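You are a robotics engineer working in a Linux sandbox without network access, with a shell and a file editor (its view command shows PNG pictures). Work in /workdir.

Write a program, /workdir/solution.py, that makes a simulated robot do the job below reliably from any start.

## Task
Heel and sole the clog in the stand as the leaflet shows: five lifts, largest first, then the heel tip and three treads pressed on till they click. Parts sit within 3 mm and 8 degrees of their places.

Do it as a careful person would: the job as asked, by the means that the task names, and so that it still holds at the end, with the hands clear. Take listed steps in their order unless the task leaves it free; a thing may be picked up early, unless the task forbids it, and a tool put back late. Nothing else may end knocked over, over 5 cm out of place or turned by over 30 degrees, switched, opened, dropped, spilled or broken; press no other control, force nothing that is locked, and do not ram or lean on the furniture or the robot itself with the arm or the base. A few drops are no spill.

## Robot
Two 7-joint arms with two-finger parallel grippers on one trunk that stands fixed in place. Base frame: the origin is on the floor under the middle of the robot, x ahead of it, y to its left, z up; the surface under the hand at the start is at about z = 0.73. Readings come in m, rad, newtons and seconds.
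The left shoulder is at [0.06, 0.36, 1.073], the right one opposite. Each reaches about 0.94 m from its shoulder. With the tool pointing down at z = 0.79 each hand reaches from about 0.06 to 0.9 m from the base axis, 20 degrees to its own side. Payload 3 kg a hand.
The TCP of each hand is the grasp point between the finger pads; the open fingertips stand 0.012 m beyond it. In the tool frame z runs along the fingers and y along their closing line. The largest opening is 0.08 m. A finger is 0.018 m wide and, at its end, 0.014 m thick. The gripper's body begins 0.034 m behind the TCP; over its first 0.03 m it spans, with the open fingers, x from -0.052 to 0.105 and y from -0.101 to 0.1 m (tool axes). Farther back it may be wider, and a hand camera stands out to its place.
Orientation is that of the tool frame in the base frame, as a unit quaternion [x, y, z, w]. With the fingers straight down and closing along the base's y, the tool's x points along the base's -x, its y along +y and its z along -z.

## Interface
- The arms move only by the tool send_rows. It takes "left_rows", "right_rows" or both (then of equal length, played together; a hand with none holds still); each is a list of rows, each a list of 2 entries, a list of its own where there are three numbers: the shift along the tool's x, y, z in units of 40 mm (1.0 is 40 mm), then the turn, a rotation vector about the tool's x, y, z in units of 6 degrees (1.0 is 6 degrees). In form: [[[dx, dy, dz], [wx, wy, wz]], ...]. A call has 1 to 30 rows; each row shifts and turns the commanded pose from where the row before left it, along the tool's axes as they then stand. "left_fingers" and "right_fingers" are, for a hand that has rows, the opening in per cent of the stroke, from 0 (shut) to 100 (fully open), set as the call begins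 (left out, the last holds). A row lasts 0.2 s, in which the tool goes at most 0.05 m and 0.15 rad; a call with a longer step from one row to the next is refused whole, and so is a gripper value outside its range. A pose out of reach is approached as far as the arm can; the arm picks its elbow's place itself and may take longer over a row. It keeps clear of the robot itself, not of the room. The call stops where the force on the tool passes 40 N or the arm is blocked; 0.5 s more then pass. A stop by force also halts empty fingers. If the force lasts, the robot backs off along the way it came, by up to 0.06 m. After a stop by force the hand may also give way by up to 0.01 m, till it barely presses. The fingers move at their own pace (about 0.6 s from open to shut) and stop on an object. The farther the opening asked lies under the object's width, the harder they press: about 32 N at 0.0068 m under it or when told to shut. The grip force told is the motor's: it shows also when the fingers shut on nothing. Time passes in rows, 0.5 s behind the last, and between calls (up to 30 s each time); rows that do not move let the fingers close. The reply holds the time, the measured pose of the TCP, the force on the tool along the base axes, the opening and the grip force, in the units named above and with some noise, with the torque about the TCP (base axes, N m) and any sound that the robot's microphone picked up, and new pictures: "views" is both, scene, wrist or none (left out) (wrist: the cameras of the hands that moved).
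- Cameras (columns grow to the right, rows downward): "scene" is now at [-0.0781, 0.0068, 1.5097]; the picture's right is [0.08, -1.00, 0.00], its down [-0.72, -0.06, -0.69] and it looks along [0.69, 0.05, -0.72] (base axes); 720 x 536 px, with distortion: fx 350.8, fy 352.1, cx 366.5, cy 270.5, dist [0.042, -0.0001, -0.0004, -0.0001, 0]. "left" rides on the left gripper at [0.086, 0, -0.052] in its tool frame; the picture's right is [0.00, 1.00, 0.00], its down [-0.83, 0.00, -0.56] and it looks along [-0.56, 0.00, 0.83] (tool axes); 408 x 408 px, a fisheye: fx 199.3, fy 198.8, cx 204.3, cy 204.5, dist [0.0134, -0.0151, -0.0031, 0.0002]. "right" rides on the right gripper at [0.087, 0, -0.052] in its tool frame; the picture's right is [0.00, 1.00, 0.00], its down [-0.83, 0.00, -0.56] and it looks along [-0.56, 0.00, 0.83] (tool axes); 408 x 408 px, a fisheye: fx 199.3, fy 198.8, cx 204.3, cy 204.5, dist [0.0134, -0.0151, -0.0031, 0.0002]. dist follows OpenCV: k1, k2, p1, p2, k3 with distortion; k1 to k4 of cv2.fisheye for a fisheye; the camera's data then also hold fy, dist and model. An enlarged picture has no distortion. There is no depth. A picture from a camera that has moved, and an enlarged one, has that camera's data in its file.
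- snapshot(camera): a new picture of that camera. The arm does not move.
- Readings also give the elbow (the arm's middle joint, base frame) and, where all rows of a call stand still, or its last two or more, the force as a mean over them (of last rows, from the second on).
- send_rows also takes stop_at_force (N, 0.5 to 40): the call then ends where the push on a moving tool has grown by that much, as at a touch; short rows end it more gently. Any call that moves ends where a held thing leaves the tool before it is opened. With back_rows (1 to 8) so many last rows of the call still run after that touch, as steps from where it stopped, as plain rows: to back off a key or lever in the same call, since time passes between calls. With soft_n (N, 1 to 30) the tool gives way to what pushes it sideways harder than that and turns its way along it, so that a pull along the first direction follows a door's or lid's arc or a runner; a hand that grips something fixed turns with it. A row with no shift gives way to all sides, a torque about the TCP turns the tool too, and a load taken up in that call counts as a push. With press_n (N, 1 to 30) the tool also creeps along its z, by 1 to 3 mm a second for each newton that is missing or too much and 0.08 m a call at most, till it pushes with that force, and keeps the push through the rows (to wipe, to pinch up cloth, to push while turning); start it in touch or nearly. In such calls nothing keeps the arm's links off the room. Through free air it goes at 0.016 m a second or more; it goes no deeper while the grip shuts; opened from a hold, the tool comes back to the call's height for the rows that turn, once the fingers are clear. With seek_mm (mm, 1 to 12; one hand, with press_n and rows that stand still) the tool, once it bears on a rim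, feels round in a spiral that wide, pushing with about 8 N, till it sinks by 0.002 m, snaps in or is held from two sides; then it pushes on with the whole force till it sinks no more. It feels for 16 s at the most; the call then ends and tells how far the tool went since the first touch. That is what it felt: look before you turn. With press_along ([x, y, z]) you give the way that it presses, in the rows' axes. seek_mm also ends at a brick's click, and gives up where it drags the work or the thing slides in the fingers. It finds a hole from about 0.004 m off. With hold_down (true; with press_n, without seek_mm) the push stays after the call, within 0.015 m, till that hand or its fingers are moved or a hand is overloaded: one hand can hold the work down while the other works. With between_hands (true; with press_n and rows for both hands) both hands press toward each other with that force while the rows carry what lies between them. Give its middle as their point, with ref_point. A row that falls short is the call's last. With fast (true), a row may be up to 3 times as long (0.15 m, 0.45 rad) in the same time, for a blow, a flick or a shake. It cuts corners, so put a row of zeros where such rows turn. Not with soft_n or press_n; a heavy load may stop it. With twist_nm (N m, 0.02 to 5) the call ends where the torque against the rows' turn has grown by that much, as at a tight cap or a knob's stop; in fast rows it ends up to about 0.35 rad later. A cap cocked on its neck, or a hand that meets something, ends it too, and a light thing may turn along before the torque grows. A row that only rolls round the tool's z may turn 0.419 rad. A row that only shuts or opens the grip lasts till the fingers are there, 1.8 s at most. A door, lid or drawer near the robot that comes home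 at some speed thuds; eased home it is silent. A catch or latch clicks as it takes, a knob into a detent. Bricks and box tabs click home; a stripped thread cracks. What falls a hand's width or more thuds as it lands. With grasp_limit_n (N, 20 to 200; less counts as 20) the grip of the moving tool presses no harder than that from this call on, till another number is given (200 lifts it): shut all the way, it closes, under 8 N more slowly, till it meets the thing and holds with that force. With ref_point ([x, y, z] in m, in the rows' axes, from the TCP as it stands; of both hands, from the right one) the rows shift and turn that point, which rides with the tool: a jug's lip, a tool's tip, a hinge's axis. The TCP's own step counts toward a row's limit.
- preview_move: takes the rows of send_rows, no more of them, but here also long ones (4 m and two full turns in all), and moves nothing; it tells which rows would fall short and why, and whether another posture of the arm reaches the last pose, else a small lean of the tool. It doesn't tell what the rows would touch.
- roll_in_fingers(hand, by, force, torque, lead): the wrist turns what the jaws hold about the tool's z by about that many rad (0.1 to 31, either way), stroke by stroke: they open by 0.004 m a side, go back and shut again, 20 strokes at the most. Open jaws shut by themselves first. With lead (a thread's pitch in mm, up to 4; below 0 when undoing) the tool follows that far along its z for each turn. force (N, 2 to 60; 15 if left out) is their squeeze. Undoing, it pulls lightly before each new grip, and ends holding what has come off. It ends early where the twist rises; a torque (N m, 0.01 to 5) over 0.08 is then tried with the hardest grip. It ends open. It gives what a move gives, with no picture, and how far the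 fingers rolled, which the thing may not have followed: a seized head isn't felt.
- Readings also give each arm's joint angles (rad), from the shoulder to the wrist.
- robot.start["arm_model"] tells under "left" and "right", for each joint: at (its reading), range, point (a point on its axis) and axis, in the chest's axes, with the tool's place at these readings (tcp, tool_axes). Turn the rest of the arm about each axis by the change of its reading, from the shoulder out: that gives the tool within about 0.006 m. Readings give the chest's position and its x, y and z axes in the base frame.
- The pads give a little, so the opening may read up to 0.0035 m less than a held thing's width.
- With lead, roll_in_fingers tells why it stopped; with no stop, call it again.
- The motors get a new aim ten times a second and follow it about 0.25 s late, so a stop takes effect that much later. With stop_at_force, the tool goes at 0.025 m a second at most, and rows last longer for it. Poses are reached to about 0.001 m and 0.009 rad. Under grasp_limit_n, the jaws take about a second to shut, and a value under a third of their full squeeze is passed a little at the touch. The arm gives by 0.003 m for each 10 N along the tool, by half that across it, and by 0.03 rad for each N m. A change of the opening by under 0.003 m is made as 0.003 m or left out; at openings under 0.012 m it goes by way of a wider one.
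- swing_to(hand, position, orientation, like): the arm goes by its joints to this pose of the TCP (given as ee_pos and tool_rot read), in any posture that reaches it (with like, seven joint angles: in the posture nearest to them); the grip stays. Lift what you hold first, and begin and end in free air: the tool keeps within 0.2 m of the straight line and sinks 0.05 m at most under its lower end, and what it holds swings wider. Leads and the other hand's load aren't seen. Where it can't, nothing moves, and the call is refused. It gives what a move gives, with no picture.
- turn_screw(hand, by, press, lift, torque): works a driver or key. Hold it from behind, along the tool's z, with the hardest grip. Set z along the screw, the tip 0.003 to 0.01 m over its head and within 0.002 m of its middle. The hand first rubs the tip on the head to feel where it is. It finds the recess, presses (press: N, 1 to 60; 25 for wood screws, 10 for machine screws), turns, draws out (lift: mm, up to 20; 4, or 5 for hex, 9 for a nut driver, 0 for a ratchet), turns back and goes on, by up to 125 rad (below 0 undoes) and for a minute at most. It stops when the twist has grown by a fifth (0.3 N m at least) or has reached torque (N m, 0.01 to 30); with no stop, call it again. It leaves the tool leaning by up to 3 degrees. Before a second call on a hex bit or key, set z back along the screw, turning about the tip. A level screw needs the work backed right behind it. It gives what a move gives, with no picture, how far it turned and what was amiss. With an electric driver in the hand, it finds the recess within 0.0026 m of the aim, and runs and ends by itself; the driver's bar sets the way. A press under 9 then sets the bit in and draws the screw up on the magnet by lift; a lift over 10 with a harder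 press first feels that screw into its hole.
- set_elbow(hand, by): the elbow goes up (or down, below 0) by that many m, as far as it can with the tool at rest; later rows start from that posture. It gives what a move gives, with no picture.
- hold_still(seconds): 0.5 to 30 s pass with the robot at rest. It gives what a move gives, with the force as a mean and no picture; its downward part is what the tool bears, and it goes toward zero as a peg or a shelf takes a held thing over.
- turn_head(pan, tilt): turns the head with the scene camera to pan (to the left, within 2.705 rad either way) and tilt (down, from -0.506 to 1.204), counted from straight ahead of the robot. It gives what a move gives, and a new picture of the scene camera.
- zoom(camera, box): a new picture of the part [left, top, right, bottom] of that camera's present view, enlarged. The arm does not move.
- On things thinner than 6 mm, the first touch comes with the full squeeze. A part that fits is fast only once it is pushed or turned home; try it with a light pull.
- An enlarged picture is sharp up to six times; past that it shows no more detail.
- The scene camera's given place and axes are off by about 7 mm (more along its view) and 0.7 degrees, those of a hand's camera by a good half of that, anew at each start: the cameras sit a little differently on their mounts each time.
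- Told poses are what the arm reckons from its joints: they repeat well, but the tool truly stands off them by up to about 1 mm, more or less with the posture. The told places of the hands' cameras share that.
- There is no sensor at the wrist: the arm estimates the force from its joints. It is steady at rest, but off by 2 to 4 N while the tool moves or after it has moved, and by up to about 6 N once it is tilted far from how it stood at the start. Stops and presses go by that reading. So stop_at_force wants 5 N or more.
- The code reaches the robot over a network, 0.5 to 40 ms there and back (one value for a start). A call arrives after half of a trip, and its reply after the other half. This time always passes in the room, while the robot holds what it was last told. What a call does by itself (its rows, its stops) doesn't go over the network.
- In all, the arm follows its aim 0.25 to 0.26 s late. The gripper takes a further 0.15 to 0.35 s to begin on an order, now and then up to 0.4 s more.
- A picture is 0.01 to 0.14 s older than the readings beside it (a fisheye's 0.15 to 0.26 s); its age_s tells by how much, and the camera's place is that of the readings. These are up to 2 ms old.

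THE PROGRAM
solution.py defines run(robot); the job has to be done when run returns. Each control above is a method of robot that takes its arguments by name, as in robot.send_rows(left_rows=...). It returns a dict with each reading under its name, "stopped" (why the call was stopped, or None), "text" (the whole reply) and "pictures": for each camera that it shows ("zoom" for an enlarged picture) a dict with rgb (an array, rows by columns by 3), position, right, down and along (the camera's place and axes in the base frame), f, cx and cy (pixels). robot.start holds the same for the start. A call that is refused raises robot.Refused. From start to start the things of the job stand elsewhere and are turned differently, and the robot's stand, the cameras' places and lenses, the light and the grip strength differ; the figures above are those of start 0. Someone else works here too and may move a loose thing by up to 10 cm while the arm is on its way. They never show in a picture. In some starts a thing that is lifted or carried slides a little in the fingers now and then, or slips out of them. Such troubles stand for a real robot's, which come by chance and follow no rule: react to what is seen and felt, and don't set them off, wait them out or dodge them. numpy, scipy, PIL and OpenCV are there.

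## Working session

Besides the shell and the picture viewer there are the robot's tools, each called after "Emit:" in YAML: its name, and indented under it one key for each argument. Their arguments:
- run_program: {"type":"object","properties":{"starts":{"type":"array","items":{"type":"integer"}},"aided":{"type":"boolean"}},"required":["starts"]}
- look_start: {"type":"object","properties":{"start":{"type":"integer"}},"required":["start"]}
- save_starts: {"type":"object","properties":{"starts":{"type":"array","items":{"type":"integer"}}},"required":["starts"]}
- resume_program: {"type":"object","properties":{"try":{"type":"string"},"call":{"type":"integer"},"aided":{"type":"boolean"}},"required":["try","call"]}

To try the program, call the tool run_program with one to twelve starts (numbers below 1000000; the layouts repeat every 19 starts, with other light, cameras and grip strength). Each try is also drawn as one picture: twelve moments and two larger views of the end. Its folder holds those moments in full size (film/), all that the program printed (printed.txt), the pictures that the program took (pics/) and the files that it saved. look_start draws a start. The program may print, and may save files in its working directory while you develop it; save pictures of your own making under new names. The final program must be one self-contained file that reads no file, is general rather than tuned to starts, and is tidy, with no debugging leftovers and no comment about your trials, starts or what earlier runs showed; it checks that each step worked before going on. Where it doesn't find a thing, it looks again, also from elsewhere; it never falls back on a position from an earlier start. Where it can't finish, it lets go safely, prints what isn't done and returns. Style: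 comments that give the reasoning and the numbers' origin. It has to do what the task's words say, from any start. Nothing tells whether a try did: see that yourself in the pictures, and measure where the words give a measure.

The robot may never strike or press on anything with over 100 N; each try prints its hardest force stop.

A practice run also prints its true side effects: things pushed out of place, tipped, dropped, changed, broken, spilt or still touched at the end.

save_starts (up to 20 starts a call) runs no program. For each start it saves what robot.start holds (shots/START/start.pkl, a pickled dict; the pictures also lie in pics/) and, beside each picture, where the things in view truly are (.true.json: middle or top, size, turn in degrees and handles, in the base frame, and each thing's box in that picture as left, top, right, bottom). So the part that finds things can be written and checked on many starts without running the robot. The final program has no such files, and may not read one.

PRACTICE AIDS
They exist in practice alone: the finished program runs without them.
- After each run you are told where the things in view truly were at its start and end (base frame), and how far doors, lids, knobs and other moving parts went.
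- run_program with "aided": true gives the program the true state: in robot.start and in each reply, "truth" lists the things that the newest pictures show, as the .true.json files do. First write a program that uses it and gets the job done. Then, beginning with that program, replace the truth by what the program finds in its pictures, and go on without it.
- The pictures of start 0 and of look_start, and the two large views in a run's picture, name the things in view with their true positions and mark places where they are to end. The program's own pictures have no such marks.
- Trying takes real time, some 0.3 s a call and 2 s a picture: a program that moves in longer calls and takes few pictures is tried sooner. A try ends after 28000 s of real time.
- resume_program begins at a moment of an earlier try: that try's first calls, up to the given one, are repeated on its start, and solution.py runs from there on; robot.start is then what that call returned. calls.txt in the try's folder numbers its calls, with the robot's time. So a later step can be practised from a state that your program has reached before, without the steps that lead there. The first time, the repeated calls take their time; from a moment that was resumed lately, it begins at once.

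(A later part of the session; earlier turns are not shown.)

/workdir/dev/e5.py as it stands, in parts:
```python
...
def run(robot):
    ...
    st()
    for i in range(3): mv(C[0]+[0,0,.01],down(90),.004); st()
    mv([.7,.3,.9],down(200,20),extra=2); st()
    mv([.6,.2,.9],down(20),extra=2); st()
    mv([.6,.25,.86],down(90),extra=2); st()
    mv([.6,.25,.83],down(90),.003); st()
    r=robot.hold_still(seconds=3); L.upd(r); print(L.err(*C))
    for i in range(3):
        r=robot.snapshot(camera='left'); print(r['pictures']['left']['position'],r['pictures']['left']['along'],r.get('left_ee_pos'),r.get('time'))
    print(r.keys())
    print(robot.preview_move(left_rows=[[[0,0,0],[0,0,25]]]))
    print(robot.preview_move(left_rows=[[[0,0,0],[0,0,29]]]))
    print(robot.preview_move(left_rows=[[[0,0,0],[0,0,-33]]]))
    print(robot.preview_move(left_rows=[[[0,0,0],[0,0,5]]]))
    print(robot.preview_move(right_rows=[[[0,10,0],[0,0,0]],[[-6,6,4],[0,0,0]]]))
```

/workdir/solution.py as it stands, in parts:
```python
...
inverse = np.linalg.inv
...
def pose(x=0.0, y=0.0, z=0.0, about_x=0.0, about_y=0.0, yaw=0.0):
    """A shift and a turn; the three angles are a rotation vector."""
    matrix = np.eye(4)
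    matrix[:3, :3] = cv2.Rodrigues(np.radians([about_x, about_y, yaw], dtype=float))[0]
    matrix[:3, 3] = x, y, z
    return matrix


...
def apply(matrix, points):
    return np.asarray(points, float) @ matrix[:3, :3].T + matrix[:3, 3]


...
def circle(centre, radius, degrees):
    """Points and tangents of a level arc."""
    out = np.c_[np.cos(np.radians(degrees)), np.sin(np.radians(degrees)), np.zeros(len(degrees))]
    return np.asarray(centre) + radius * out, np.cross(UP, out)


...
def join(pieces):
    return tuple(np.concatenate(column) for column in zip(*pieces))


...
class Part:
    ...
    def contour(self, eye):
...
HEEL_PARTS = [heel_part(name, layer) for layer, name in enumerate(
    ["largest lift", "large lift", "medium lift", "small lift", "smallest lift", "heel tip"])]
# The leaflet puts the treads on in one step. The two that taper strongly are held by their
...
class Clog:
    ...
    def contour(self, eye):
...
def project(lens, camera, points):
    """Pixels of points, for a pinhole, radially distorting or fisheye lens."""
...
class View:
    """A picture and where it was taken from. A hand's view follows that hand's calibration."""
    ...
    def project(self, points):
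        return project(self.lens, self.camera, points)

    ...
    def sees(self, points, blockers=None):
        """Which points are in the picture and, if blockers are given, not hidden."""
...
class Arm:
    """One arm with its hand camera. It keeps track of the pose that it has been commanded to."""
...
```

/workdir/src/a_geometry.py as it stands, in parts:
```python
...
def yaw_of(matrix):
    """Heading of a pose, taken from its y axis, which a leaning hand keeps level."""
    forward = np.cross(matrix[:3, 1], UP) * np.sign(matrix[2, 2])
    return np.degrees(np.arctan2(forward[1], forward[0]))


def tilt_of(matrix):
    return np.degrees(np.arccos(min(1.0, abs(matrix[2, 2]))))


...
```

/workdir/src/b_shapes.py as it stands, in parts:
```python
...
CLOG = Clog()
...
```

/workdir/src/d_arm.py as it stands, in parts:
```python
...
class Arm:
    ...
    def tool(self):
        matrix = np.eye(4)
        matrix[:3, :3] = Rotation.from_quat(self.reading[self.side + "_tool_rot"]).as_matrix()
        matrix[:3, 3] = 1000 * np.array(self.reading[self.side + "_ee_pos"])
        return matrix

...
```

```bash
cd /workdir && cat src/c_vision.py
```

```text
# ---------------------------------------------------------------------------------------------
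# Pictures, and fitting shapes to them
# ---------------------------------------------------------------------------------------------

def camera_pose(picture):
    matrix = np.eye(4)
    axes = np.array([picture["right"], picture["down"], picture["along"]], float).T
    matrix[:3, :3] = Rotation.from_matrix(axes).as_matrix()
    matrix[:3, 3] = 1000 * np.asarray(picture["position"], float)
    return matrix


def project(lens, camera, points):
    """Pixels of points, for a pinhole, radially distorting or fisheye lens."""
    local = apply(inverse(camera), points)
    sideways = np.hypot(local[:, 0], local[:, 1]) + 1e-9
    if lens.get("model") == "fisheye":
        angle = np.minimum(np.arctan2(sideways, local[:, 2]), 1.5)
        radius = angle * np.polyval(np.r_[lens["dist"][::-1], 1], angle ** 2)
    else:
        radius = np.minimum(sideways / np.maximum(local[:, 2], 1e-3), 5.0)
        if lens.get("model") == "radial":
            radius = radius * (1 + lens["dist"][0] * radius ** 2)
    focal = [lens["f"], lens.get("fy", lens["f"])]
    return local[:, :2] * (radius / sideways)[:, None] * focal + [lens["cx"], lens["cy"]]


def sample(image, pixels):
    return cv2.remap(image, pixels.astype(np.float32), None, cv2.INTER_LINEAR,
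                     borderMode=cv2.BORDER_REPLICATE)


def plane_grid(frame, xs, ys, z=0.0):
    """Points of a level grid in a frame, indexed [x, y]."""
    grid = np.stack(np.meshgrid(xs, ys, [z], indexing="ij"), axis=-1)[:, :, 0]
    return apply(frame, grid.reshape(-1, 3))


class View:
    """A picture and where it was taken from. A hand's view follows that hand's calibration."""

    def __init__(self, picture, arm=None):
        self.lens, self.arm, self.told = picture, arm, camera_pose(picture)
        self.blockers = []
        if arm:
            # The camera's axes are told ten times finer than the tool's quaternion.
            self.tool = self.told @ inverse(arm.told_mount)
            self.tool[:3, 3] = arm.tool[:3, 3]
            self.opening = arm.opening
            self.blockers = hand_blockers(self.tool, arm.opening)
        lab = cv2.cvtColor(np.asarray(picture["rgb"], np.float32) / 255, cv2.COLOR_RGB2Lab)
        self.lab = cv2.GaussianBlur(lab, (0, 0), 0.8)
        self.size = np.array(lab.shape[1::-1])
        # Most of any picture is plain, so its median gradient is its grain.
        self.grain = max(0.3, np.median(np.linalg.norm(self.lab[2:] - self.lab[:-2], axis=2)) / 2)

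    @property
    def camera(self):
        return self.tool @ self.arm.mount if self.arm else self.told

    @property
    def eye(self):
        return self.camera[:3, 3]

    def project(self, points):
        return project(self.lens, self.camera, points)

    def scale(self, point):
        """Pixels per mm at a point."""
        sight = point - self.eye
        ends = self.project(np.array([point, point + unit(np.cross(self.camera[:3, 1], sight))]))
        return max(0.05, np.linalg.norm(ends[1] - ends[0]))

    def sees(self, points, blockers=None):
        """Which points are in the picture and, if blockers are given, not hidden."""
        pixels = self.project(points)
        seen = np.all((pixels > 3) & (pixels < self.size - 4), axis=1)
        if self.lens.get("model") == "fisheye":             # its corners are black
            seen &= np.linalg.norm(pixels - self.size / 2, axis=1) < 0.51 * self.size[0]
        if blockers is not None:
            seen[seen] = ~hidden(self.eye, points[seen], self.blockers + list(blockers))
        return seen


class Edges:
    """The picture's edges next to a predicted contour: one search across each of its points."""

    def __init__(self, view, points, tangents, frame, reach):
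        self.view, self.points = view, points
        placed = apply(frame, points)
        at = view.project(placed)
        along = unit(view.project(placed + 0.1 * tangents @ frame[:3, :3].T) - at)
        self.normals = along[:, ::-1] * [1, -1]
        self.scale = view.scale(placed.mean(axis=0))
        span = max(3, int(round(reach * self.scale)))
        steps = np.arange(-span - 1, span + 2)
        lines = at[:, None] + steps[:, None] * self.normals[:, None]
        profile = np.mean([sample(view.lab, lines + aside * along[:, None]) for aside in (-1, 0, 1)], axis=0)
        slope = np.linalg.norm(profile[:, 2:] - profile[:, :-2], axis=2) / 2
        before, here, after = slope[:, :-2], slope[:, 1:-1], slope[:, 2:]
        merit = here * ((here > before) & (here >= after)) * np.exp(-(steps[2:-2] / span) ** 2)
        best = (np.arange(len(points)), merit.argmax(axis=1))
        bend = np.minimum(before[best] - 2 * here[best] + after[best], -1e-6)
        offset = steps[2:-2][best[1]] + np.clip((before[best] - after[best]) / (2 * bend), -0.5, 0.5)
        self.found = at + offset[:, None] * self.normals
        self.weights = np.clip(merit[best] / view.grain / 3 - 0.5, 0, 1)
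        # The shapes are known to about 0.15 mm, an edge is found to about 0.4 px.
        self.sigma = np.hypot(0.15 * self.scale, 0.4)
        self.tolerance = max(1.5, span / 3 / self.sigma)

    def misses(self, frame, camera):
        """How far the contour lies from the edges, in standard deviations."""
        at = project(self.view.lens, camera, apply(frame, self.points))
        return np.sum((at - self.found) * self.normals, axis=1) / self.sigma


def contour_edges(view, shape, where, reach, blockers):
    """Edges for the visible contour of a shape, or None if next to nothing of it shows."""
    points, tangents = shape.contour(apply(inverse(where), view.eye))
    seen = view.sees(apply(where, points), blockers)
    return Edges(view, points[seen], tangents[seen], where, reach) if seen.sum() >= 15 else None


def adjust(misses, matches, sigmas, drift):
    """One robust Gauss-Newton step. The unknowns have already drifted from their prior values."""
    weights = np.concatenate([edges.weights for edges in matches])
    tolerance = np.concatenate([np.full(len(edges.weights), edges.tolerance) for edges in matches])
    start = misses(np.zeros(len(sigmas)))
    jacobian = np.array([(misses(step) - start) / 0.01 for step in 0.01 * np.eye(len(sigmas))]).T
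    stiffness = 1 / np.square(sigmas)
    step = np.zeros(len(sigmas))
    for _ in range(8):
        # Neighbouring points err alike, so each counts as a third of a measurement.
        trust = weights / 3 / (1 + ((start + jacobian @ step) / tolerance) ** 2)
        step = -np.linalg.solve(jacobian.T @ (jacobian * trust[:, None]) + np.diag(stiffness),
                                jacobian.T @ (trust * start) + stiffness * drift)
    return step


def agreement(matches, where):
    """The share of the visible contour that lies on an edge of the picture."""
    return float(np.mean(np.concatenate(
        [edges.weights / (1 + (edges.misses(where, edges.view.camera) / 2) ** 4) for edges in matches])))


def fit(shape, guess, views, sigmas, blockers=(), reaches=(3.0, 2.0, 1.2, 0.8)):
    """Refine a pose against the views. Returns the pose and its agreement, 0 to 1."""
    where = guess
    for reach in reaches:
        matches = [edges for view in views if (edges := contour_edges(view, shape, where, reach, blockers))]
        if not matches:
            return guess, 0.0

        def misses(step):
            moved = where @ pose(*step)
            return np.concatenate([edges.misses(moved, edges.view.camera) for edges in matches])

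        where = where @ pose(*adjust(misses, matches, sigmas, difference(guess, where)))
    return where, agreement(matches, where)


DIRECTIONS = 18


def edge_maps(view, frame, half, step, z, blockers):
    """For each direction, how well an edge runs that way on a plane seen in the view."""
    axis = np.arange(-half, half + 1) * step
    points = plane_grid(frame, axis, axis, z)
    shape = (len(axis), len(axis))
    shrink = max(1.0, step * view.scale(frame[:3, 3]))
    source = view.lab if shrink < 1.5 else cv2.GaussianBlur(view.lab, (0, 0), 0.45 * shrink)
    flat = sample(source, view.project(points).reshape(*shape, 2))
    dx, dy = (cv2.Sobel(flat, -1, *order, scale=1 / 8) for order in ((0, 1), (1, 0)))
    xx, yy, xy = (dx * dx).sum(axis=2), (dy * dy).sum(axis=2), (dx * dy).sum(axis=2)
    unseen = ~view.sees(points, blockers).reshape(shape)
    floor = 1.0 + 2 * np.median(np.sqrt(xx + yy))
    maps = []
    for angle in np.arange(DIRECTIONS) * np.pi / DIRECTIONS:
        c, s = np.cos(angle), np.sin(angle)
        along = np.sqrt(abs(c * c * xx + 2 * c * s * xy + s * s * yy))
        across = np.sqrt(abs(s * s * xx - 2 * c * s * xy + c * c * yy))
        response = np.clip((across - along) / (across + floor), 0, 1).astype(np.float32)
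        response = cv2.dilate(response, np.ones((3, 3), np.uint8))
        response[unseen] = 0.3                  # what is hidden speaks neither for nor against
        maps.append((255 * response).astype(np.uint8))
    return np.array(maps)


def search(view, shapes, frame, radius, yaws, step, blockers=()):
    """Slide and turn the shapes' contours over the plane of frame, within radius of its origin.

    Returns the best (score, shape, pose) of each shape and yaw, best first."""
    shifts = int(np.ceil(radius / step))
    margin = int((max(shape.radius for shape in shapes) + 25) / step)
    plane_z = shapes[0].plane_z
    maps = edge_maps(view, frame, shifts + margin, step, plane_z, blockers)
    windows = sliding_window_view(maps, (2 * shifts + 1,) * 2, axis=(1, 2))
    eye = apply(inverse(frame), view.eye)

    def on_plane(points):
        return (eye + (points - eye) * ((eye[2] - plane_z) / (eye[2] - points[:, 2]))[:, None])[:, :2]

    results = []
    for shape, yaw in itertools.product(shapes, yaws):
        turn = pose(yaw=yaw)
        points, tangents = shape.contour(apply(turn.T, eye))
        flat = on_plane(apply(turn, points))
        heading = on_plane(apply(turn, points + 0.1 * tangents)) - flat
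        direction = np.round(np.arctan2(heading[:, 1], heading[:, 0]) / np.pi * DIRECTIONS).astype(int)
        cells = np.clip(np.round(flat / step).astype(int) + margin, 0, 2 * margin)
        scores = windows[direction % DIRECTIONS, cells[:, 0], cells[:, 1]].sum(axis=0, dtype=np.uint32)
        best = np.array(np.unravel_index(scores.argmax(), scores.shape))
        results.append((scores.max() / 255 / len(points), shape, frame @ pose(*(best - shifts) * step, yaw=yaw)))
    return sorted(results, key=lambda result: -result[0])


def calibrate(arm, views, clog, reaches):
    """Fit a hand camera's mount, and the clog with it, to views taken with open fingers.

    The pads tie the camera to the tool; the clog, seen from several sides, shows its tilt.
    Returns the clog's pose and its agreement."""
    sigmas = np.array([5, 5, 5, 0.7, 0.7, 0.7, 20, 20, 5, 0.15, 0.15, 5])
    guess = clog
    for reach in reaches:
        pads = [Edges(view, *pad_edges(view.opening), view.tool, min(reach, 1.5))
                for view in views if view.sees(apply(view.tool, pad_edges(view.opening)[0])).all()]
        rims = [edges for view in views if (edges := contour_edges(view, CLOG, clog, reach, ()))]
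        if not rims:
            return guess, 0.0

        def misses(step):
            mount, moved = arm.mount @ pose(*step[:6]), clog @ pose(*step[6:])
            return np.concatenate([edges.misses(edges.view.tool, edges.view.tool @ mount) for edges in pads]
                                  + [edges.misses(moved, edges.view.tool @ mount) for edges in rims])

        step = adjust(misses, pads + rims, sigmas,
                      np.r_[difference(arm.told_mount, arm.mount), difference(guess, clog)])
        arm.mount, clog = arm.mount @ pose(*step[:6]), clog @ pose(*step[6:])
    return clog, agreement(rims, clog)


def find_pads(arm, views):
    """A first correction of a hand camera's mount: the shift that puts the pads on their edges."""
    points, tangents = pad_edges(views[0].opening)
    shifts = plane_grid(np.eye(4), *[np.arange(-12, 12.1, 0.75)] * 2)
    best = (-1.0, None)
    slopes = np.mean([np.square([cv2.Sobel(view.lab[:, :, 0], -1, *order) for order in ((1, 0), (0, 1))])
                      for view in views], axis=0) ** 0.25
    for depth in np.arange(-12, 12.1, 1.5):
        offsets = (shifts + depth * UP) @ arm.told_mount[:3, :3].T
        at = project(views[0].lens, arm.told_mount, (points - offsets[:, None]).reshape(-1, 3))
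        at = at.reshape(len(offsets), -1, 2)
        level = abs(tangents[:, 1])             # edges along y run level in the picture
        contrast = level * (sample(slopes[1], at) - sample(slopes[0], at) / 2) + (1 - level) * sample(slopes[0], at)
        scores = contrast.mean(axis=1)
        if scores.max() > best[0]:
            best = (scores.max(), offsets[scores.argmax()])
    arm.mount = pose(*best[1]) @ arm.told_mount
```

```bash
cd /workdir && cat src/d_arm.py dev/e6.py dev/rec.py dev/mont.py
```

```text
# ---------------------------------------------------------------------------------------------
# The arms
# ---------------------------------------------------------------------------------------------

ROW_MM, ROW_DEGREES, ROWS_PER_CALL = 40.0, 6.0, 30      # units and limit of send_rows
STILL = [[0.0, 0.0, 0.0], [0.0, 0.0, 0.0]]


class Arm:
    """One arm with its hand camera. It keeps track of the pose that it has been commanded to."""

    def __init__(self, robot, side):
        self.robot, self.side = robot, side
        self.outward = 1 if side == "left" else -1
        self.reading = robot.start
        self.lens = robot.start["pictures"][side]
        self.aim = self.tool
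        self.told_mount = inverse(self.tool) @ camera_pose(self.lens)
        self.mount = self.told_mount
        shoulder = np.add(robot.start["chest position"], robot.start["arm_model"][side]["point"][0])
        self.shoulder = 1000 * shoulder

    @property
    def tool(self):
        matrix = np.eye(4)
        matrix[:3, :3] = Rotation.from_quat(self.reading[self.side + "_tool_rot"]).as_matrix()
        matrix[:3, 3] = 1000 * np.array(self.reading[self.side + "_ee_pos"])
        return matrix

    @property
    def opening(self):
        return 1000 * self.reading[self.side + "_grip_width"]

    def stretch(self, tool):
        """Distance from the shoulder to the wrist, which lies 207 mm up and 88 mm aside."""
        along = tool[:3, 2]
        offset = self.shoulder - (tool[:3, 3] - 207 * along)
        return np.linalg.norm(offset - 88 * unit(offset - (offset @ along) * along))

    def twist(self, tool):
        """The last joint's angle, counted from the middle of its range of 164 degrees each way."""
        bearing = np.degrees(np.arctan2(*(tool[:3, 3] - self.shoulder)[1::-1]))
        return wrap(self.outward * (yaw_of(tool) - 180 - bearing) + 45)

    def rows_through(self, poses, step, turn):
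        rows, here = [], self.aim
        for there in poses:
            shift, spin = np.split(difference(here, there), 2)
            count = int(np.ceil(max(np.linalg.norm(shift) / step, np.linalg.norm(spin) / turn, 1e-6)))
            for done in range(count):
                axes = pose(0, 0, 0, *spin * done / count)[:3, :3]
                rows.append([(shift @ axes / count / ROW_MM).tolist(), (spin / count / ROW_DEGREES).tolist()])
            here = there
        return rows

    def can_reach(self, poses):
        reply = self.robot.preview_move(**{self.side + "_rows": self.rows_through(poses, 1000, 120)})
        return "fall short" not in reply["text"]

    def send(self, rows, opening=None, **options):
        if opening is not None:
            options[self.side + "_fingers"] = float(np.clip(100 * opening / STROKE, 0, 100))
        self.reading = self.robot.send_rows(**{self.side + "_rows": rows}, **options)
        return self.reading

    def move(self, *poses, step=40.0, **options):
        """Go through the poses and come to rest. False if the arm stopped or fell short."""
        rows = self.rows_through(poses, step, 7.5) + [STILL]
        for first in range(0, len(rows), ROWS_PER_CALL):
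            if self.send(rows[first:first + ROWS_PER_CALL], **options)["stopped"]:
                self.aim = self.tool
                return False
        distance, angle = apart(poses[-1], self.tool)
        arrived = distance < 3.0 and angle < 2.0
        # Friction leaves the tool a little off its aim; leaning the reckoned aim toward the
        # reading keeps it from drifting without copying that noise.
        self.aim = poses[-1] @ pose(*0.25 * difference(poses[-1], self.tool))
        if apart(self.aim, self.tool)[0] > 10:
            self.aim = self.tool
        return arrived

    def settle(self, target):
        """Work off what friction has left between the tool and the target."""
        for _ in range(3):
            error = difference(self.tool, target)
            if np.linalg.norm(error[:3]) < 0.4 and np.linalg.norm(error[3:]) < 0.5:
                break
            self.move(self.aim @ pose(*0.8 * error))

    def grip(self, opening):
        self.send([STILL] * 6, opening)

    def look(self):
        return View(self.robot.snapshot(camera=self.side)["pictures"][self.side], self)

    def look_at(self, points, margin=8.0):
        """An enlarged view of the points and margin mm round them."""
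        camera = self.tool @ self.mount
        pixels = project(self.lens, camera, points)
        size = self.lens["rgb"].shape[0]
        margin *= self.lens["f"] / np.linalg.norm(np.mean(points, axis=0) - camera[:3, 3])
        # Under a sixth of the picture shows no more detail; over two thirds it is too skewed.
        side = int(np.clip(np.ptp(pixels, axis=0).max() + 2 * margin, size / 6, size / 1.5))
        corner = np.clip((pixels.min(axis=0) + pixels.max(axis=0) - side) / 2, 0, size - side)
        left, top = corner.astype(int).tolist()
        reply = self.robot.zoom(camera=self.side, box=[left, top, left + side, top + side])
        return View(reply["pictures"]["zoom"], self)

    def turning_path(self, start, end):
        """Poses from start to end that take the last joint the way round that its range allows."""
        swing = self.outward * (self.twist(end) - self.twist(start))
        swing += wrap(yaw_of(end) - yaw_of(start) - swing)
        rest = difference(pose(yaw=swing) @ start, end)[3:]
        count = int(abs(swing) // 45) + 1
        poses = []
        for share in np.arange(1, count + 1) / count:
            between = pose(yaw=share * swing) @ start @ pose(0, 0, 0, *share * rest)
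            between[:3, 3] = (1 - share) * start[:3, 3] + share * end[:3, 3]
            poses.append(between)
        return poses


def find_mat(view):
    xs, ys = np.arange(250, 1000, 4.0), np.arange(-750, 750, 4.0)
    points = plane_grid(np.eye(4), xs, ys, TABLE_Z + MAT_THICK)
    lab = sample(cv2.GaussianBlur(view.lab, (0, 0), 1.0), view.project(points).reshape(len(xs), len(ys), 2))
    teal = (lab[..., 1] < -2.5) & (lab[..., 2] < 8) & view.sees(points).reshape(lab.shape[:2])
    teal = cv2.morphologyEx(teal.astype(np.uint8), cv2.MORPH_OPEN, np.ones((4, 4)))
    teal = cv2.morphologyEx(teal, cv2.MORPH_CLOSE, np.ones((15, 15)))
    count, labels, stats, _ = cv2.connectedComponentsWithStats(teal)
    cells = points[labels.ravel() == 1 + stats[1:, cv2.CC_STAT_AREA].argmax(), :2]
    return cv2.minAreaRect(cells.astype(np.float32))
def run(robot):
    arms=[Arm(robot,'left'),Arm(robot,'right')]
    rect=find_mat(View(robot.start['pictures']['scene'])); print(rect)
    x,y=rect[0]
    def go(a,t): 
        ok=a.move(*a.turning_path(a.aim,t)); print(a.side,ok,np.round(t[:3,3]),round(a.twist(t)),round(a.stretch(t)),a.reading[a.side+'_joint angles'][-1]) if not ok else 0
    for a in arms: go(a,hand_down(380,480*a.outward,1000,180))
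    for a in arms:
        o=a.outward
        go(a,hand_down(x-20,y+o*60,1060,180)); a.look()
        for dx,dy,yaw in((-100,110,180),(-100,330,180),(-10,330,0),(-10,110,0)):
            go(a,hand_down(x+dx,y+o*dy,900,yaw)); a.look()
        c=pose(x-55,y,736,yaw=-90)
        for cx,yaw,back in ((-87,90,-40),(-87,180,-20),(62,180,-20),(62,270,-40)):
            p=apply(c,[cx,0,150]); t=hand_down(*p,yaw)@pose(x=back)
            if a.stretch(t)>700 or abs(a.twist(t))>150: continue
            go(a,t); a.look_at(apply(c,box((cx-45,cx+45),(-40,40),(40 if cx<0 else 90,96))),0)
        go(a,hand_down(380,480*o,1000,180))
    if 0<1:
        a=arms[0]
        for x in range(780,880,10):
            t=hand_down(x,360,750,180); print(x,round(a.stretch(t)),a.can_reach([t]),end='; ')


# ---- development wrapper: records every call --------------------------------------------------
import pickle as _pickle, cv2 as _cv2
class _Rec:
    def __init__(s, robot):
        s._r = robot; s.Refused = robot.Refused; s._f = open('rec.pkl', 'wb'); s.start = robot.start; s.n = 0
        s._put('start', {}, robot.start)
    def _put(s, name, kw, rep):
        rep = dict(rep)
        if rep.get('pictures'):
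            rep['pictures'] = {k: dict(p, rgb=_cv2.imencode('.png', p['rgb'], [_cv2.IMWRITE_PNG_COMPRESSION, 1])[1]) for k, p in rep['pictures'].items()}
        _pickle.dump((name, kw, rep), s._f); s._f.flush()
    def __getattr__(s, name):
        def call(**kw):
            rep = getattr(s._r, name)(**kw); s._put(name, kw, rep); s.n += 1
            if rep.get('stopped') or rep.get('heard'): print('   [%d] %s: stopped=%s heard=%s' % (s.n, name, (rep.get('stopped') or '')[:110], rep.get('heard')))
            return rep
        return call
_run = run
def run(robot):
    global REC
    REC = _Rec(robot)
    _run(REC)
import sys,glob
from PIL import Image, ImageDraw
def mont(files,out,cols=4,size=408):
    ims=[Image.open(f).convert('RGB') for f in files]
    rows=(len(ims)+cols-1)//cols
    W=Image.new('RGB',(cols*size,rows*size))
    for i,(im,f) in enumerate(zip(ims,files)):
        s=size/max(im.size); im=im.resize((int(im.size[0]*s),int(im.size[1]*s)),Image.LANCZOS)
        ImageDraw.Draw(im).text((2,2),f.split('/')[-1][:-4],fill=(255,255,0))
        W.paste(im,((i%cols)*size,(i//cols)*size))
    W.save(out)
if __name__=='__main__':
    mont(sys.argv[3:],'/workdir/pics/m.png',int(sys.argv[1]),int(sys.argv[2]))
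```

View /workdir/start0/pics/000_scene.png

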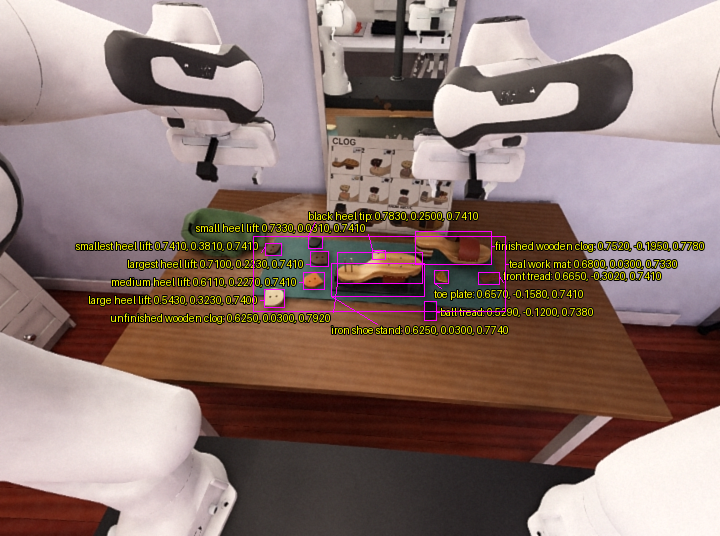

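```bash
cd /workdir && ls runs runs/010_start0 runs/010_start0/pics shots/0 shots/0/pics && cat shots/0/pics/*scene*.true.json | head -c 3000
```

```text
runs:
002_start1
003_start0
004_start0
005_start0
006_start0
007_start0
008_start0
009_start0
010_start0
010_start1
010_start10
010_start11
010_start14
010_start17
010_start2
010_start3
010_start7
010_start8

runs/010_start0:
calls.txt
film
film.png
pics
printed.txt
rec.pkl
solution.py

runs/010_start0/pics:
000_left.json
000_left.png
000_right.json
000_right.png
000_scene.json
000_scene.png
005_left.json
005_left.png
007_left.json
007_left.png
010_left.json
010_left.png
013_left.json
013_left.png
015_left.json
015_left.png
018_zoom.json
018_zoom.png
020_zoom.json
020_zoom.png
022_zoom.json
022_zoom.png
026_right.json
026_right.png
029_right.json
029_right.png
031_right.json
031_right.png
034_right.json
034_right.png
036_right.json
036_right.png
039_zoom.json
039_zoom.png
041_zoom.json
041_zoom.png
043_zoom.json
043_zoom.png

shots/0:
pics
start.pkl

shots/0/pics:
000_left.json
000_left.png
000_left.true.json
000_right.json
000_right.png
000_right.true.json
000_scene.json
000_scene.png
000_scene.true.json
{"time_s": 0.0, "things": [{"name": "largest heel lift", "centre": [0.71, 0.223, 0.741], "size": [0.055, 0.058, 0.01], "yaw": -82.0, "tilt": 0, "foot_top_z": [0.736, 0.746], "box": [310, 251, 328, 266]}, {"name": "large heel lift", "centre": [0.543, 0.323, 0.74], "size": [0.053, 0.054, 0.01], "yaw": 98.0, "tilt": 9, "foot_top_z": [0.73, 0.75], "box": [264, 289, 284, 307]}, {"name": "medium heel lift", "centre": [0.611, 0.227, 0.741], "size": [0.051, 0.05, 0.01], "yaw": -51.0, "tilt": 0, "foot_top_z": [0.736, 0.746], "box": [303, 272, 324, 289]}, {"name": "small heel lift", "centre": [0.733, 0.031, 0.741], "size": [0.049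, 0.046, 0.01], "yaw": -156.0, "tilt": 0, "foot_top_z": [0.736, 0.746], "box": [372, 250, 385, 259]}, {"name": "smallest heel lift", "centre": [0.741, 0.381, 0.741], "size": [0.047, 0.042, 0.01], "yaw": -8.0, "tilt": 0, "foot_top_z": [0.736, 0.746], "box": [265, 243, 281, 255]}, {"name": "black heel tip", "centre": [0.783, 0.25, 0.741], "size": [0.045, 0.038, 0.01], "yaw": -10.0, "tilt": 0, "foot_top_z": [0.736, 0.746], "box": [308, 236, 322, 248]}, {"name": "ball tread", "centre": [0.529, -0.12, 0.738], "size": [0.03, 0.058, 0.01], "yaw": 88.0, "tilt": 7, "foot_top_z": [0.73, 0.747], "box": [424, 301, 436, 320]}, {"name": "front tread", "centre": [0.665, -0.302, 0.741], "size": [0.03, 0.058, 0.01], "yaw": -161.0, "tilt": 0, "foot_top_z": [0.736, 0.746], "box": [478, 272, 499, 284]}, {"name": "toe plate", "centre": [0.657, -0.158, 0.741], "size": [0.03, 0.05, 0.01], "yaw": 101.0, "tilt": 0, "foot_top_z": [0.736, 0.746], "box": [434, 270, 448, 283]}, {"name": "unfinished wooden clog", "centre": [0.625, 0.03, 0.792], "size": [0.24, 0.087, 0.08], "yaw": -90.0, "tilt": 0, "foot_top_z": [0.751, 0.832], "box": [337, 252, 422, 283]}, {"name": "iron shoe stand", "centre": [0.625, 0.03, 0.774], "size": [0.27, 0.09, 0.077], "yaw": -90.0, "tilt": 0, "foot_top_z": [0.736, 0.813], "box": [331, 263, 424, 296]}, {"name": "finished wooden clog", "centre": [0.752, -0.195, 0.778], "size": [0.24, 0.087, 0.085], "yaw": -90.0, "tilt": 0, "foot_top_z": [0.735, 0.821], "box": [415, 231, 491, 264]}, {"name": "teal work mat", "centre": [0.68, 0.03, 0.733], "size": [0.72, 0.26, 0.006], "yaw": -90.0, "tilt": 0, "foot_top_z": [0.73, 0.736], "box": [253, 236, 505, 311]}]}
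```

```bash
cd /workdir && cat > dev/build.sh <<'EOF'
#!/bin/bash
# usage: dev/build.sh [final | extra files...]
cd /workdir
if [ "$1" = final ]; then cat src/*.py > solution.py; else cat src/*.py "$@" dev/rec.py > solution.py; fi
python3 -m py_compile solution.py && wc -l solution.py
EOF
chmod +x dev/build.sh
cat > dev/lib.py <<'EOF'
import glob, pickle, json, time, sys
import numpy as np, cv2
np.set_printoptions(precision=2, suppress=True, linewidth=170)
exec(compile(''.join(open(f).read() for f in sorted(glob.glob('/workdir/src/*.py'))), 'src', 'exec'))
def load(run):
    f=open(f'/workdir/runs/{run}/rec.pkl','rb'); out=[]
    while True:
        try: n,kw,rep=pickle.load(f)
        except EOFError: break
        for p in (rep.get('pictures') or {}).values(): p['rgb']=cv2.imdecode(p['rgb'],1)
        out.append((n,kw,rep))
    return out
class FakeRobot:
    def __init__(s,start): s.start=start
def replay(run):
    """returns arms, list of (index, view), truth"""
    calls=load(run); r=FakeRobot(calls[0][2]); arms={s:Arm(r,s) for s in('left','right')}; views=[]
    for i,(n,kw,rep) in enumerate(calls):
        if 'left_ee_pos' in rep:
            for a in arms.values(): a.reading=rep
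        for k,p in (rep.get('pictures') or {}).items():
            cam=kw.get('camera',k)
            v=View(p,arms.get(cam)); v.i=i; v.kind=k; v.cam=cam; views.append(v)
    return arms,views,calls
NAMES={'largest heel lift':'largest lift','large heel lift':'large lift','medium heel lift':'medium lift','small heel lift':'small lift','smallest heel lift':'smallest lift','black heel tip':'heel tip'}
def truth(start):
    out={}
    for f in glob.glob(f'/workdir/shots/{start%19}/pics/*.true.json'):
        for t in json.load(open(f))['things']: out[NAMES.get(t['name'],t['name'])]=t
    return out
def true_clog(T):
    c=T['iron shoe stand']['centre']; return pose(1000*c[0],1000*c[1],736,yaw=T['iron shoe stand']['yaw'])
def true_part(T,p):
    t=T[p.name]; c=1000*np.array(t['centre']); return pose(c[0],c[1],c[2]-5,yaw=t['yaw'])@pose(*-p.middle)
def draw(view,items,scale=2,crop=None):
    im=np.ascontiguousarray(view.lens['rgb'][:,:,::-1]); im=cv2.resize(im,None,fx=scale,fy=scale,interpolation=cv2.INTER_CUBIC)
    for it in items:
        if len(it)==3:
            shape,where,col=it
            pts,_=shape.contour(apply(inverse(where),view.eye)); pts=apply(where,pts)
        else: pts,col=it
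        ok=view.sees(pts,())
        for u,v in (view.project(pts[ok])+0.5)*scale-0.5: cv2.circle(im,(int(round(u*16)),int(round(v*16))),12,col,-1,cv2.LINE_AA,4)
    return im
def sheet(ims,cols,size,out='/workdir/pics/m.png'):
    rows=(len(ims)+cols-1)//cols; W=np.zeros((rows*size,cols*size,3),np.uint8)
    for i,im in enumerate(ims):
        s=size/max(im.shape[:2]); im=cv2.resize(im,None,fx=s,fy=s,interpolation=cv2.INTER_AREA)[:size,:size]
        W[i//cols*size:i//cols*size+im.shape[0],i%cols*size:i%cols*size+im.shape[1]]=im
    cv2.imwrite(out,W)
EOF
python3 - <<'EOF'
import sys; sys.path.insert(0,'/workdir/dev')
from lib import *
arms,views,calls=replay('010_start0')
print([(v.i,v.kind,v.cam,v.size.tolist()) for v in views])
print({k:(v if k!='rgb' else v.shape) for k,v in views[0].lens.items()})
print({k:(v if k!='rgb' else v.shape) for k,v in views[-1].lens.items()})
sheet([draw(v,[],1) for v in views[3:]],4,400)
EOF
```

```text
[(0, 'scene', 'scene', [720, 536]), (0, 'right', 'right', [408, 408]), (0, 'left', 'left', [408, 408]), (4, 'left', 'left', [408, 408]), (6, 'left', 'left', [408, 408]), (8, 'left', 'left', [408, 408]), (10, 'left', 'left', [408, 408]), (12, 'left', 'left', [408, 408]), (14, 'zoom', 'left', [408, 408]), (16, 'zoom', 'left', [408, 408]), (18, 'zoom', 'left', [408, 408]), (21, 'right', 'right', [408, 408]), (23, 'right', 'right', [408, 408]), (25, 'right', 'right', [408, 408]), (27, 'right', 'right', [408, 408]), (29, 'right', 'right', [408, 408]), (31, 'zoom', 'right', [408, 408]), (33, 'zoom', 'right', [408, 408]), (35, 'zoom', 'right', [408, 408])]
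{'position': array([-0.08,  0.01,  1.51]), 'right': array([ 0.08, -1.  ,  0.  ]), 'down': array([-0.72, -0.06, -0.69]), 'along': array([ 0.69,  0.05, -0.72]), 'f': 350.8, 'cx': 366.5, 'cy': 270.5, 'fy': 352.1, 'dist': array([ 0.04, -0.  , -0.  , -0.  ,  0.  ]), 'model': 'radial', 'age_s': 0.027, 'rgb': (536, 720, 3)}
{'position': array([ 0.62, -0.08,  0.94]), 'right': array([-1.,  0.,  0.]), 'down': array([0.  , 0.82, 0.57]), 'along': array([ 0.  ,  0.57, -0.82]), 'f': 442.0, 'cx': 207.9, 'cy': 329.2, 'age_s': 0.216, 'rgb': (408, 408, 3)}
```

View /workdir/pics/m.png

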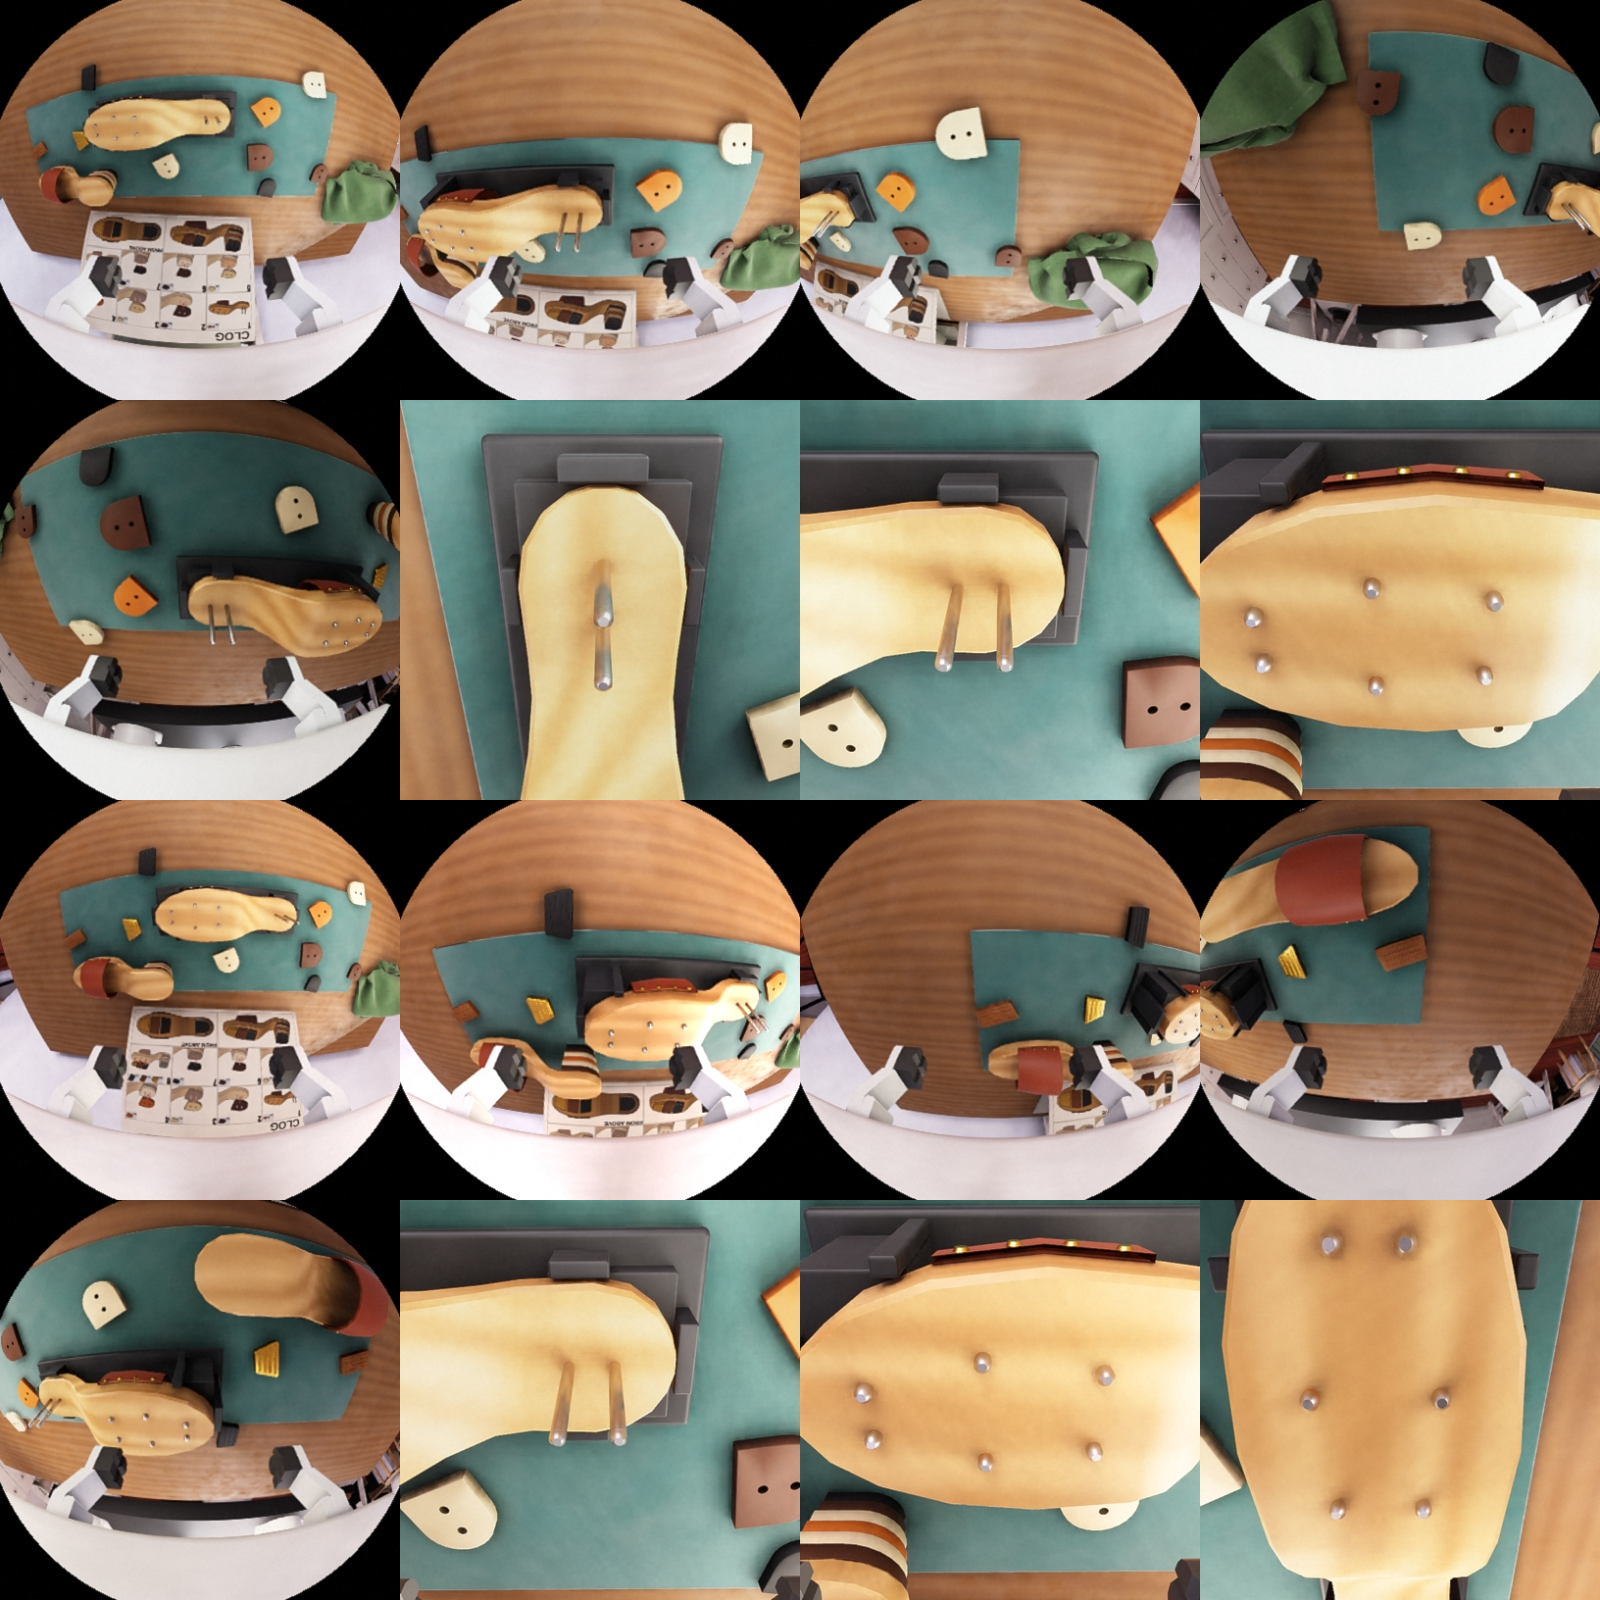

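```bash
cd /workdir && python3 - <<'EOF'
import sys; sys.path.insert(0,'/workdir/dev')
from lib import *
ims=[]
for s in range(19):
    st=pickle.load(open(f'shots/{s}/start.pkl','rb')); r=FakeRobot(st); T=truth(s); c=true_clog(T)
    arms=[Arm(r,k) for k in('left','right')]
    print(s,c[:2,3],[ (np.round(a.tool[:3,3]).tolist(),round(yaw_of(a.tool)),round(tilt_of(a.tool))) for a in arms])
    if s in (1,10,14,17):
        for a in arms: ims.append(draw(View(st['pictures'][a.side],a),[(CLOG,c,(0,0,255))],1))
        ims.append(draw(View(st['pictures']['scene']),[(CLOG,c,(0,0,255))],1)[100:450,190:540])
sheet(ims,3,400)
EOF
```

```text
0 [625.  30.] [([548.0, 335.0, 1123.0], 180, 0), ([540.0, -131.0, 1115.0], 180, 0)]Traceback (most recent call last):
  File "<stdin>", line 5, in <module>
  File "/workdir/dev/lib.py", line 32, in true_clog
    c=T['iron shoe stand']['centre']; return pose(1000*c[0],1000*c[1],736,yaw=T['iron shoe stand']['yaw'])
      ~^^^^^^^^^^^^^^^^^^^
KeyError: 'iron shoe stand'
```

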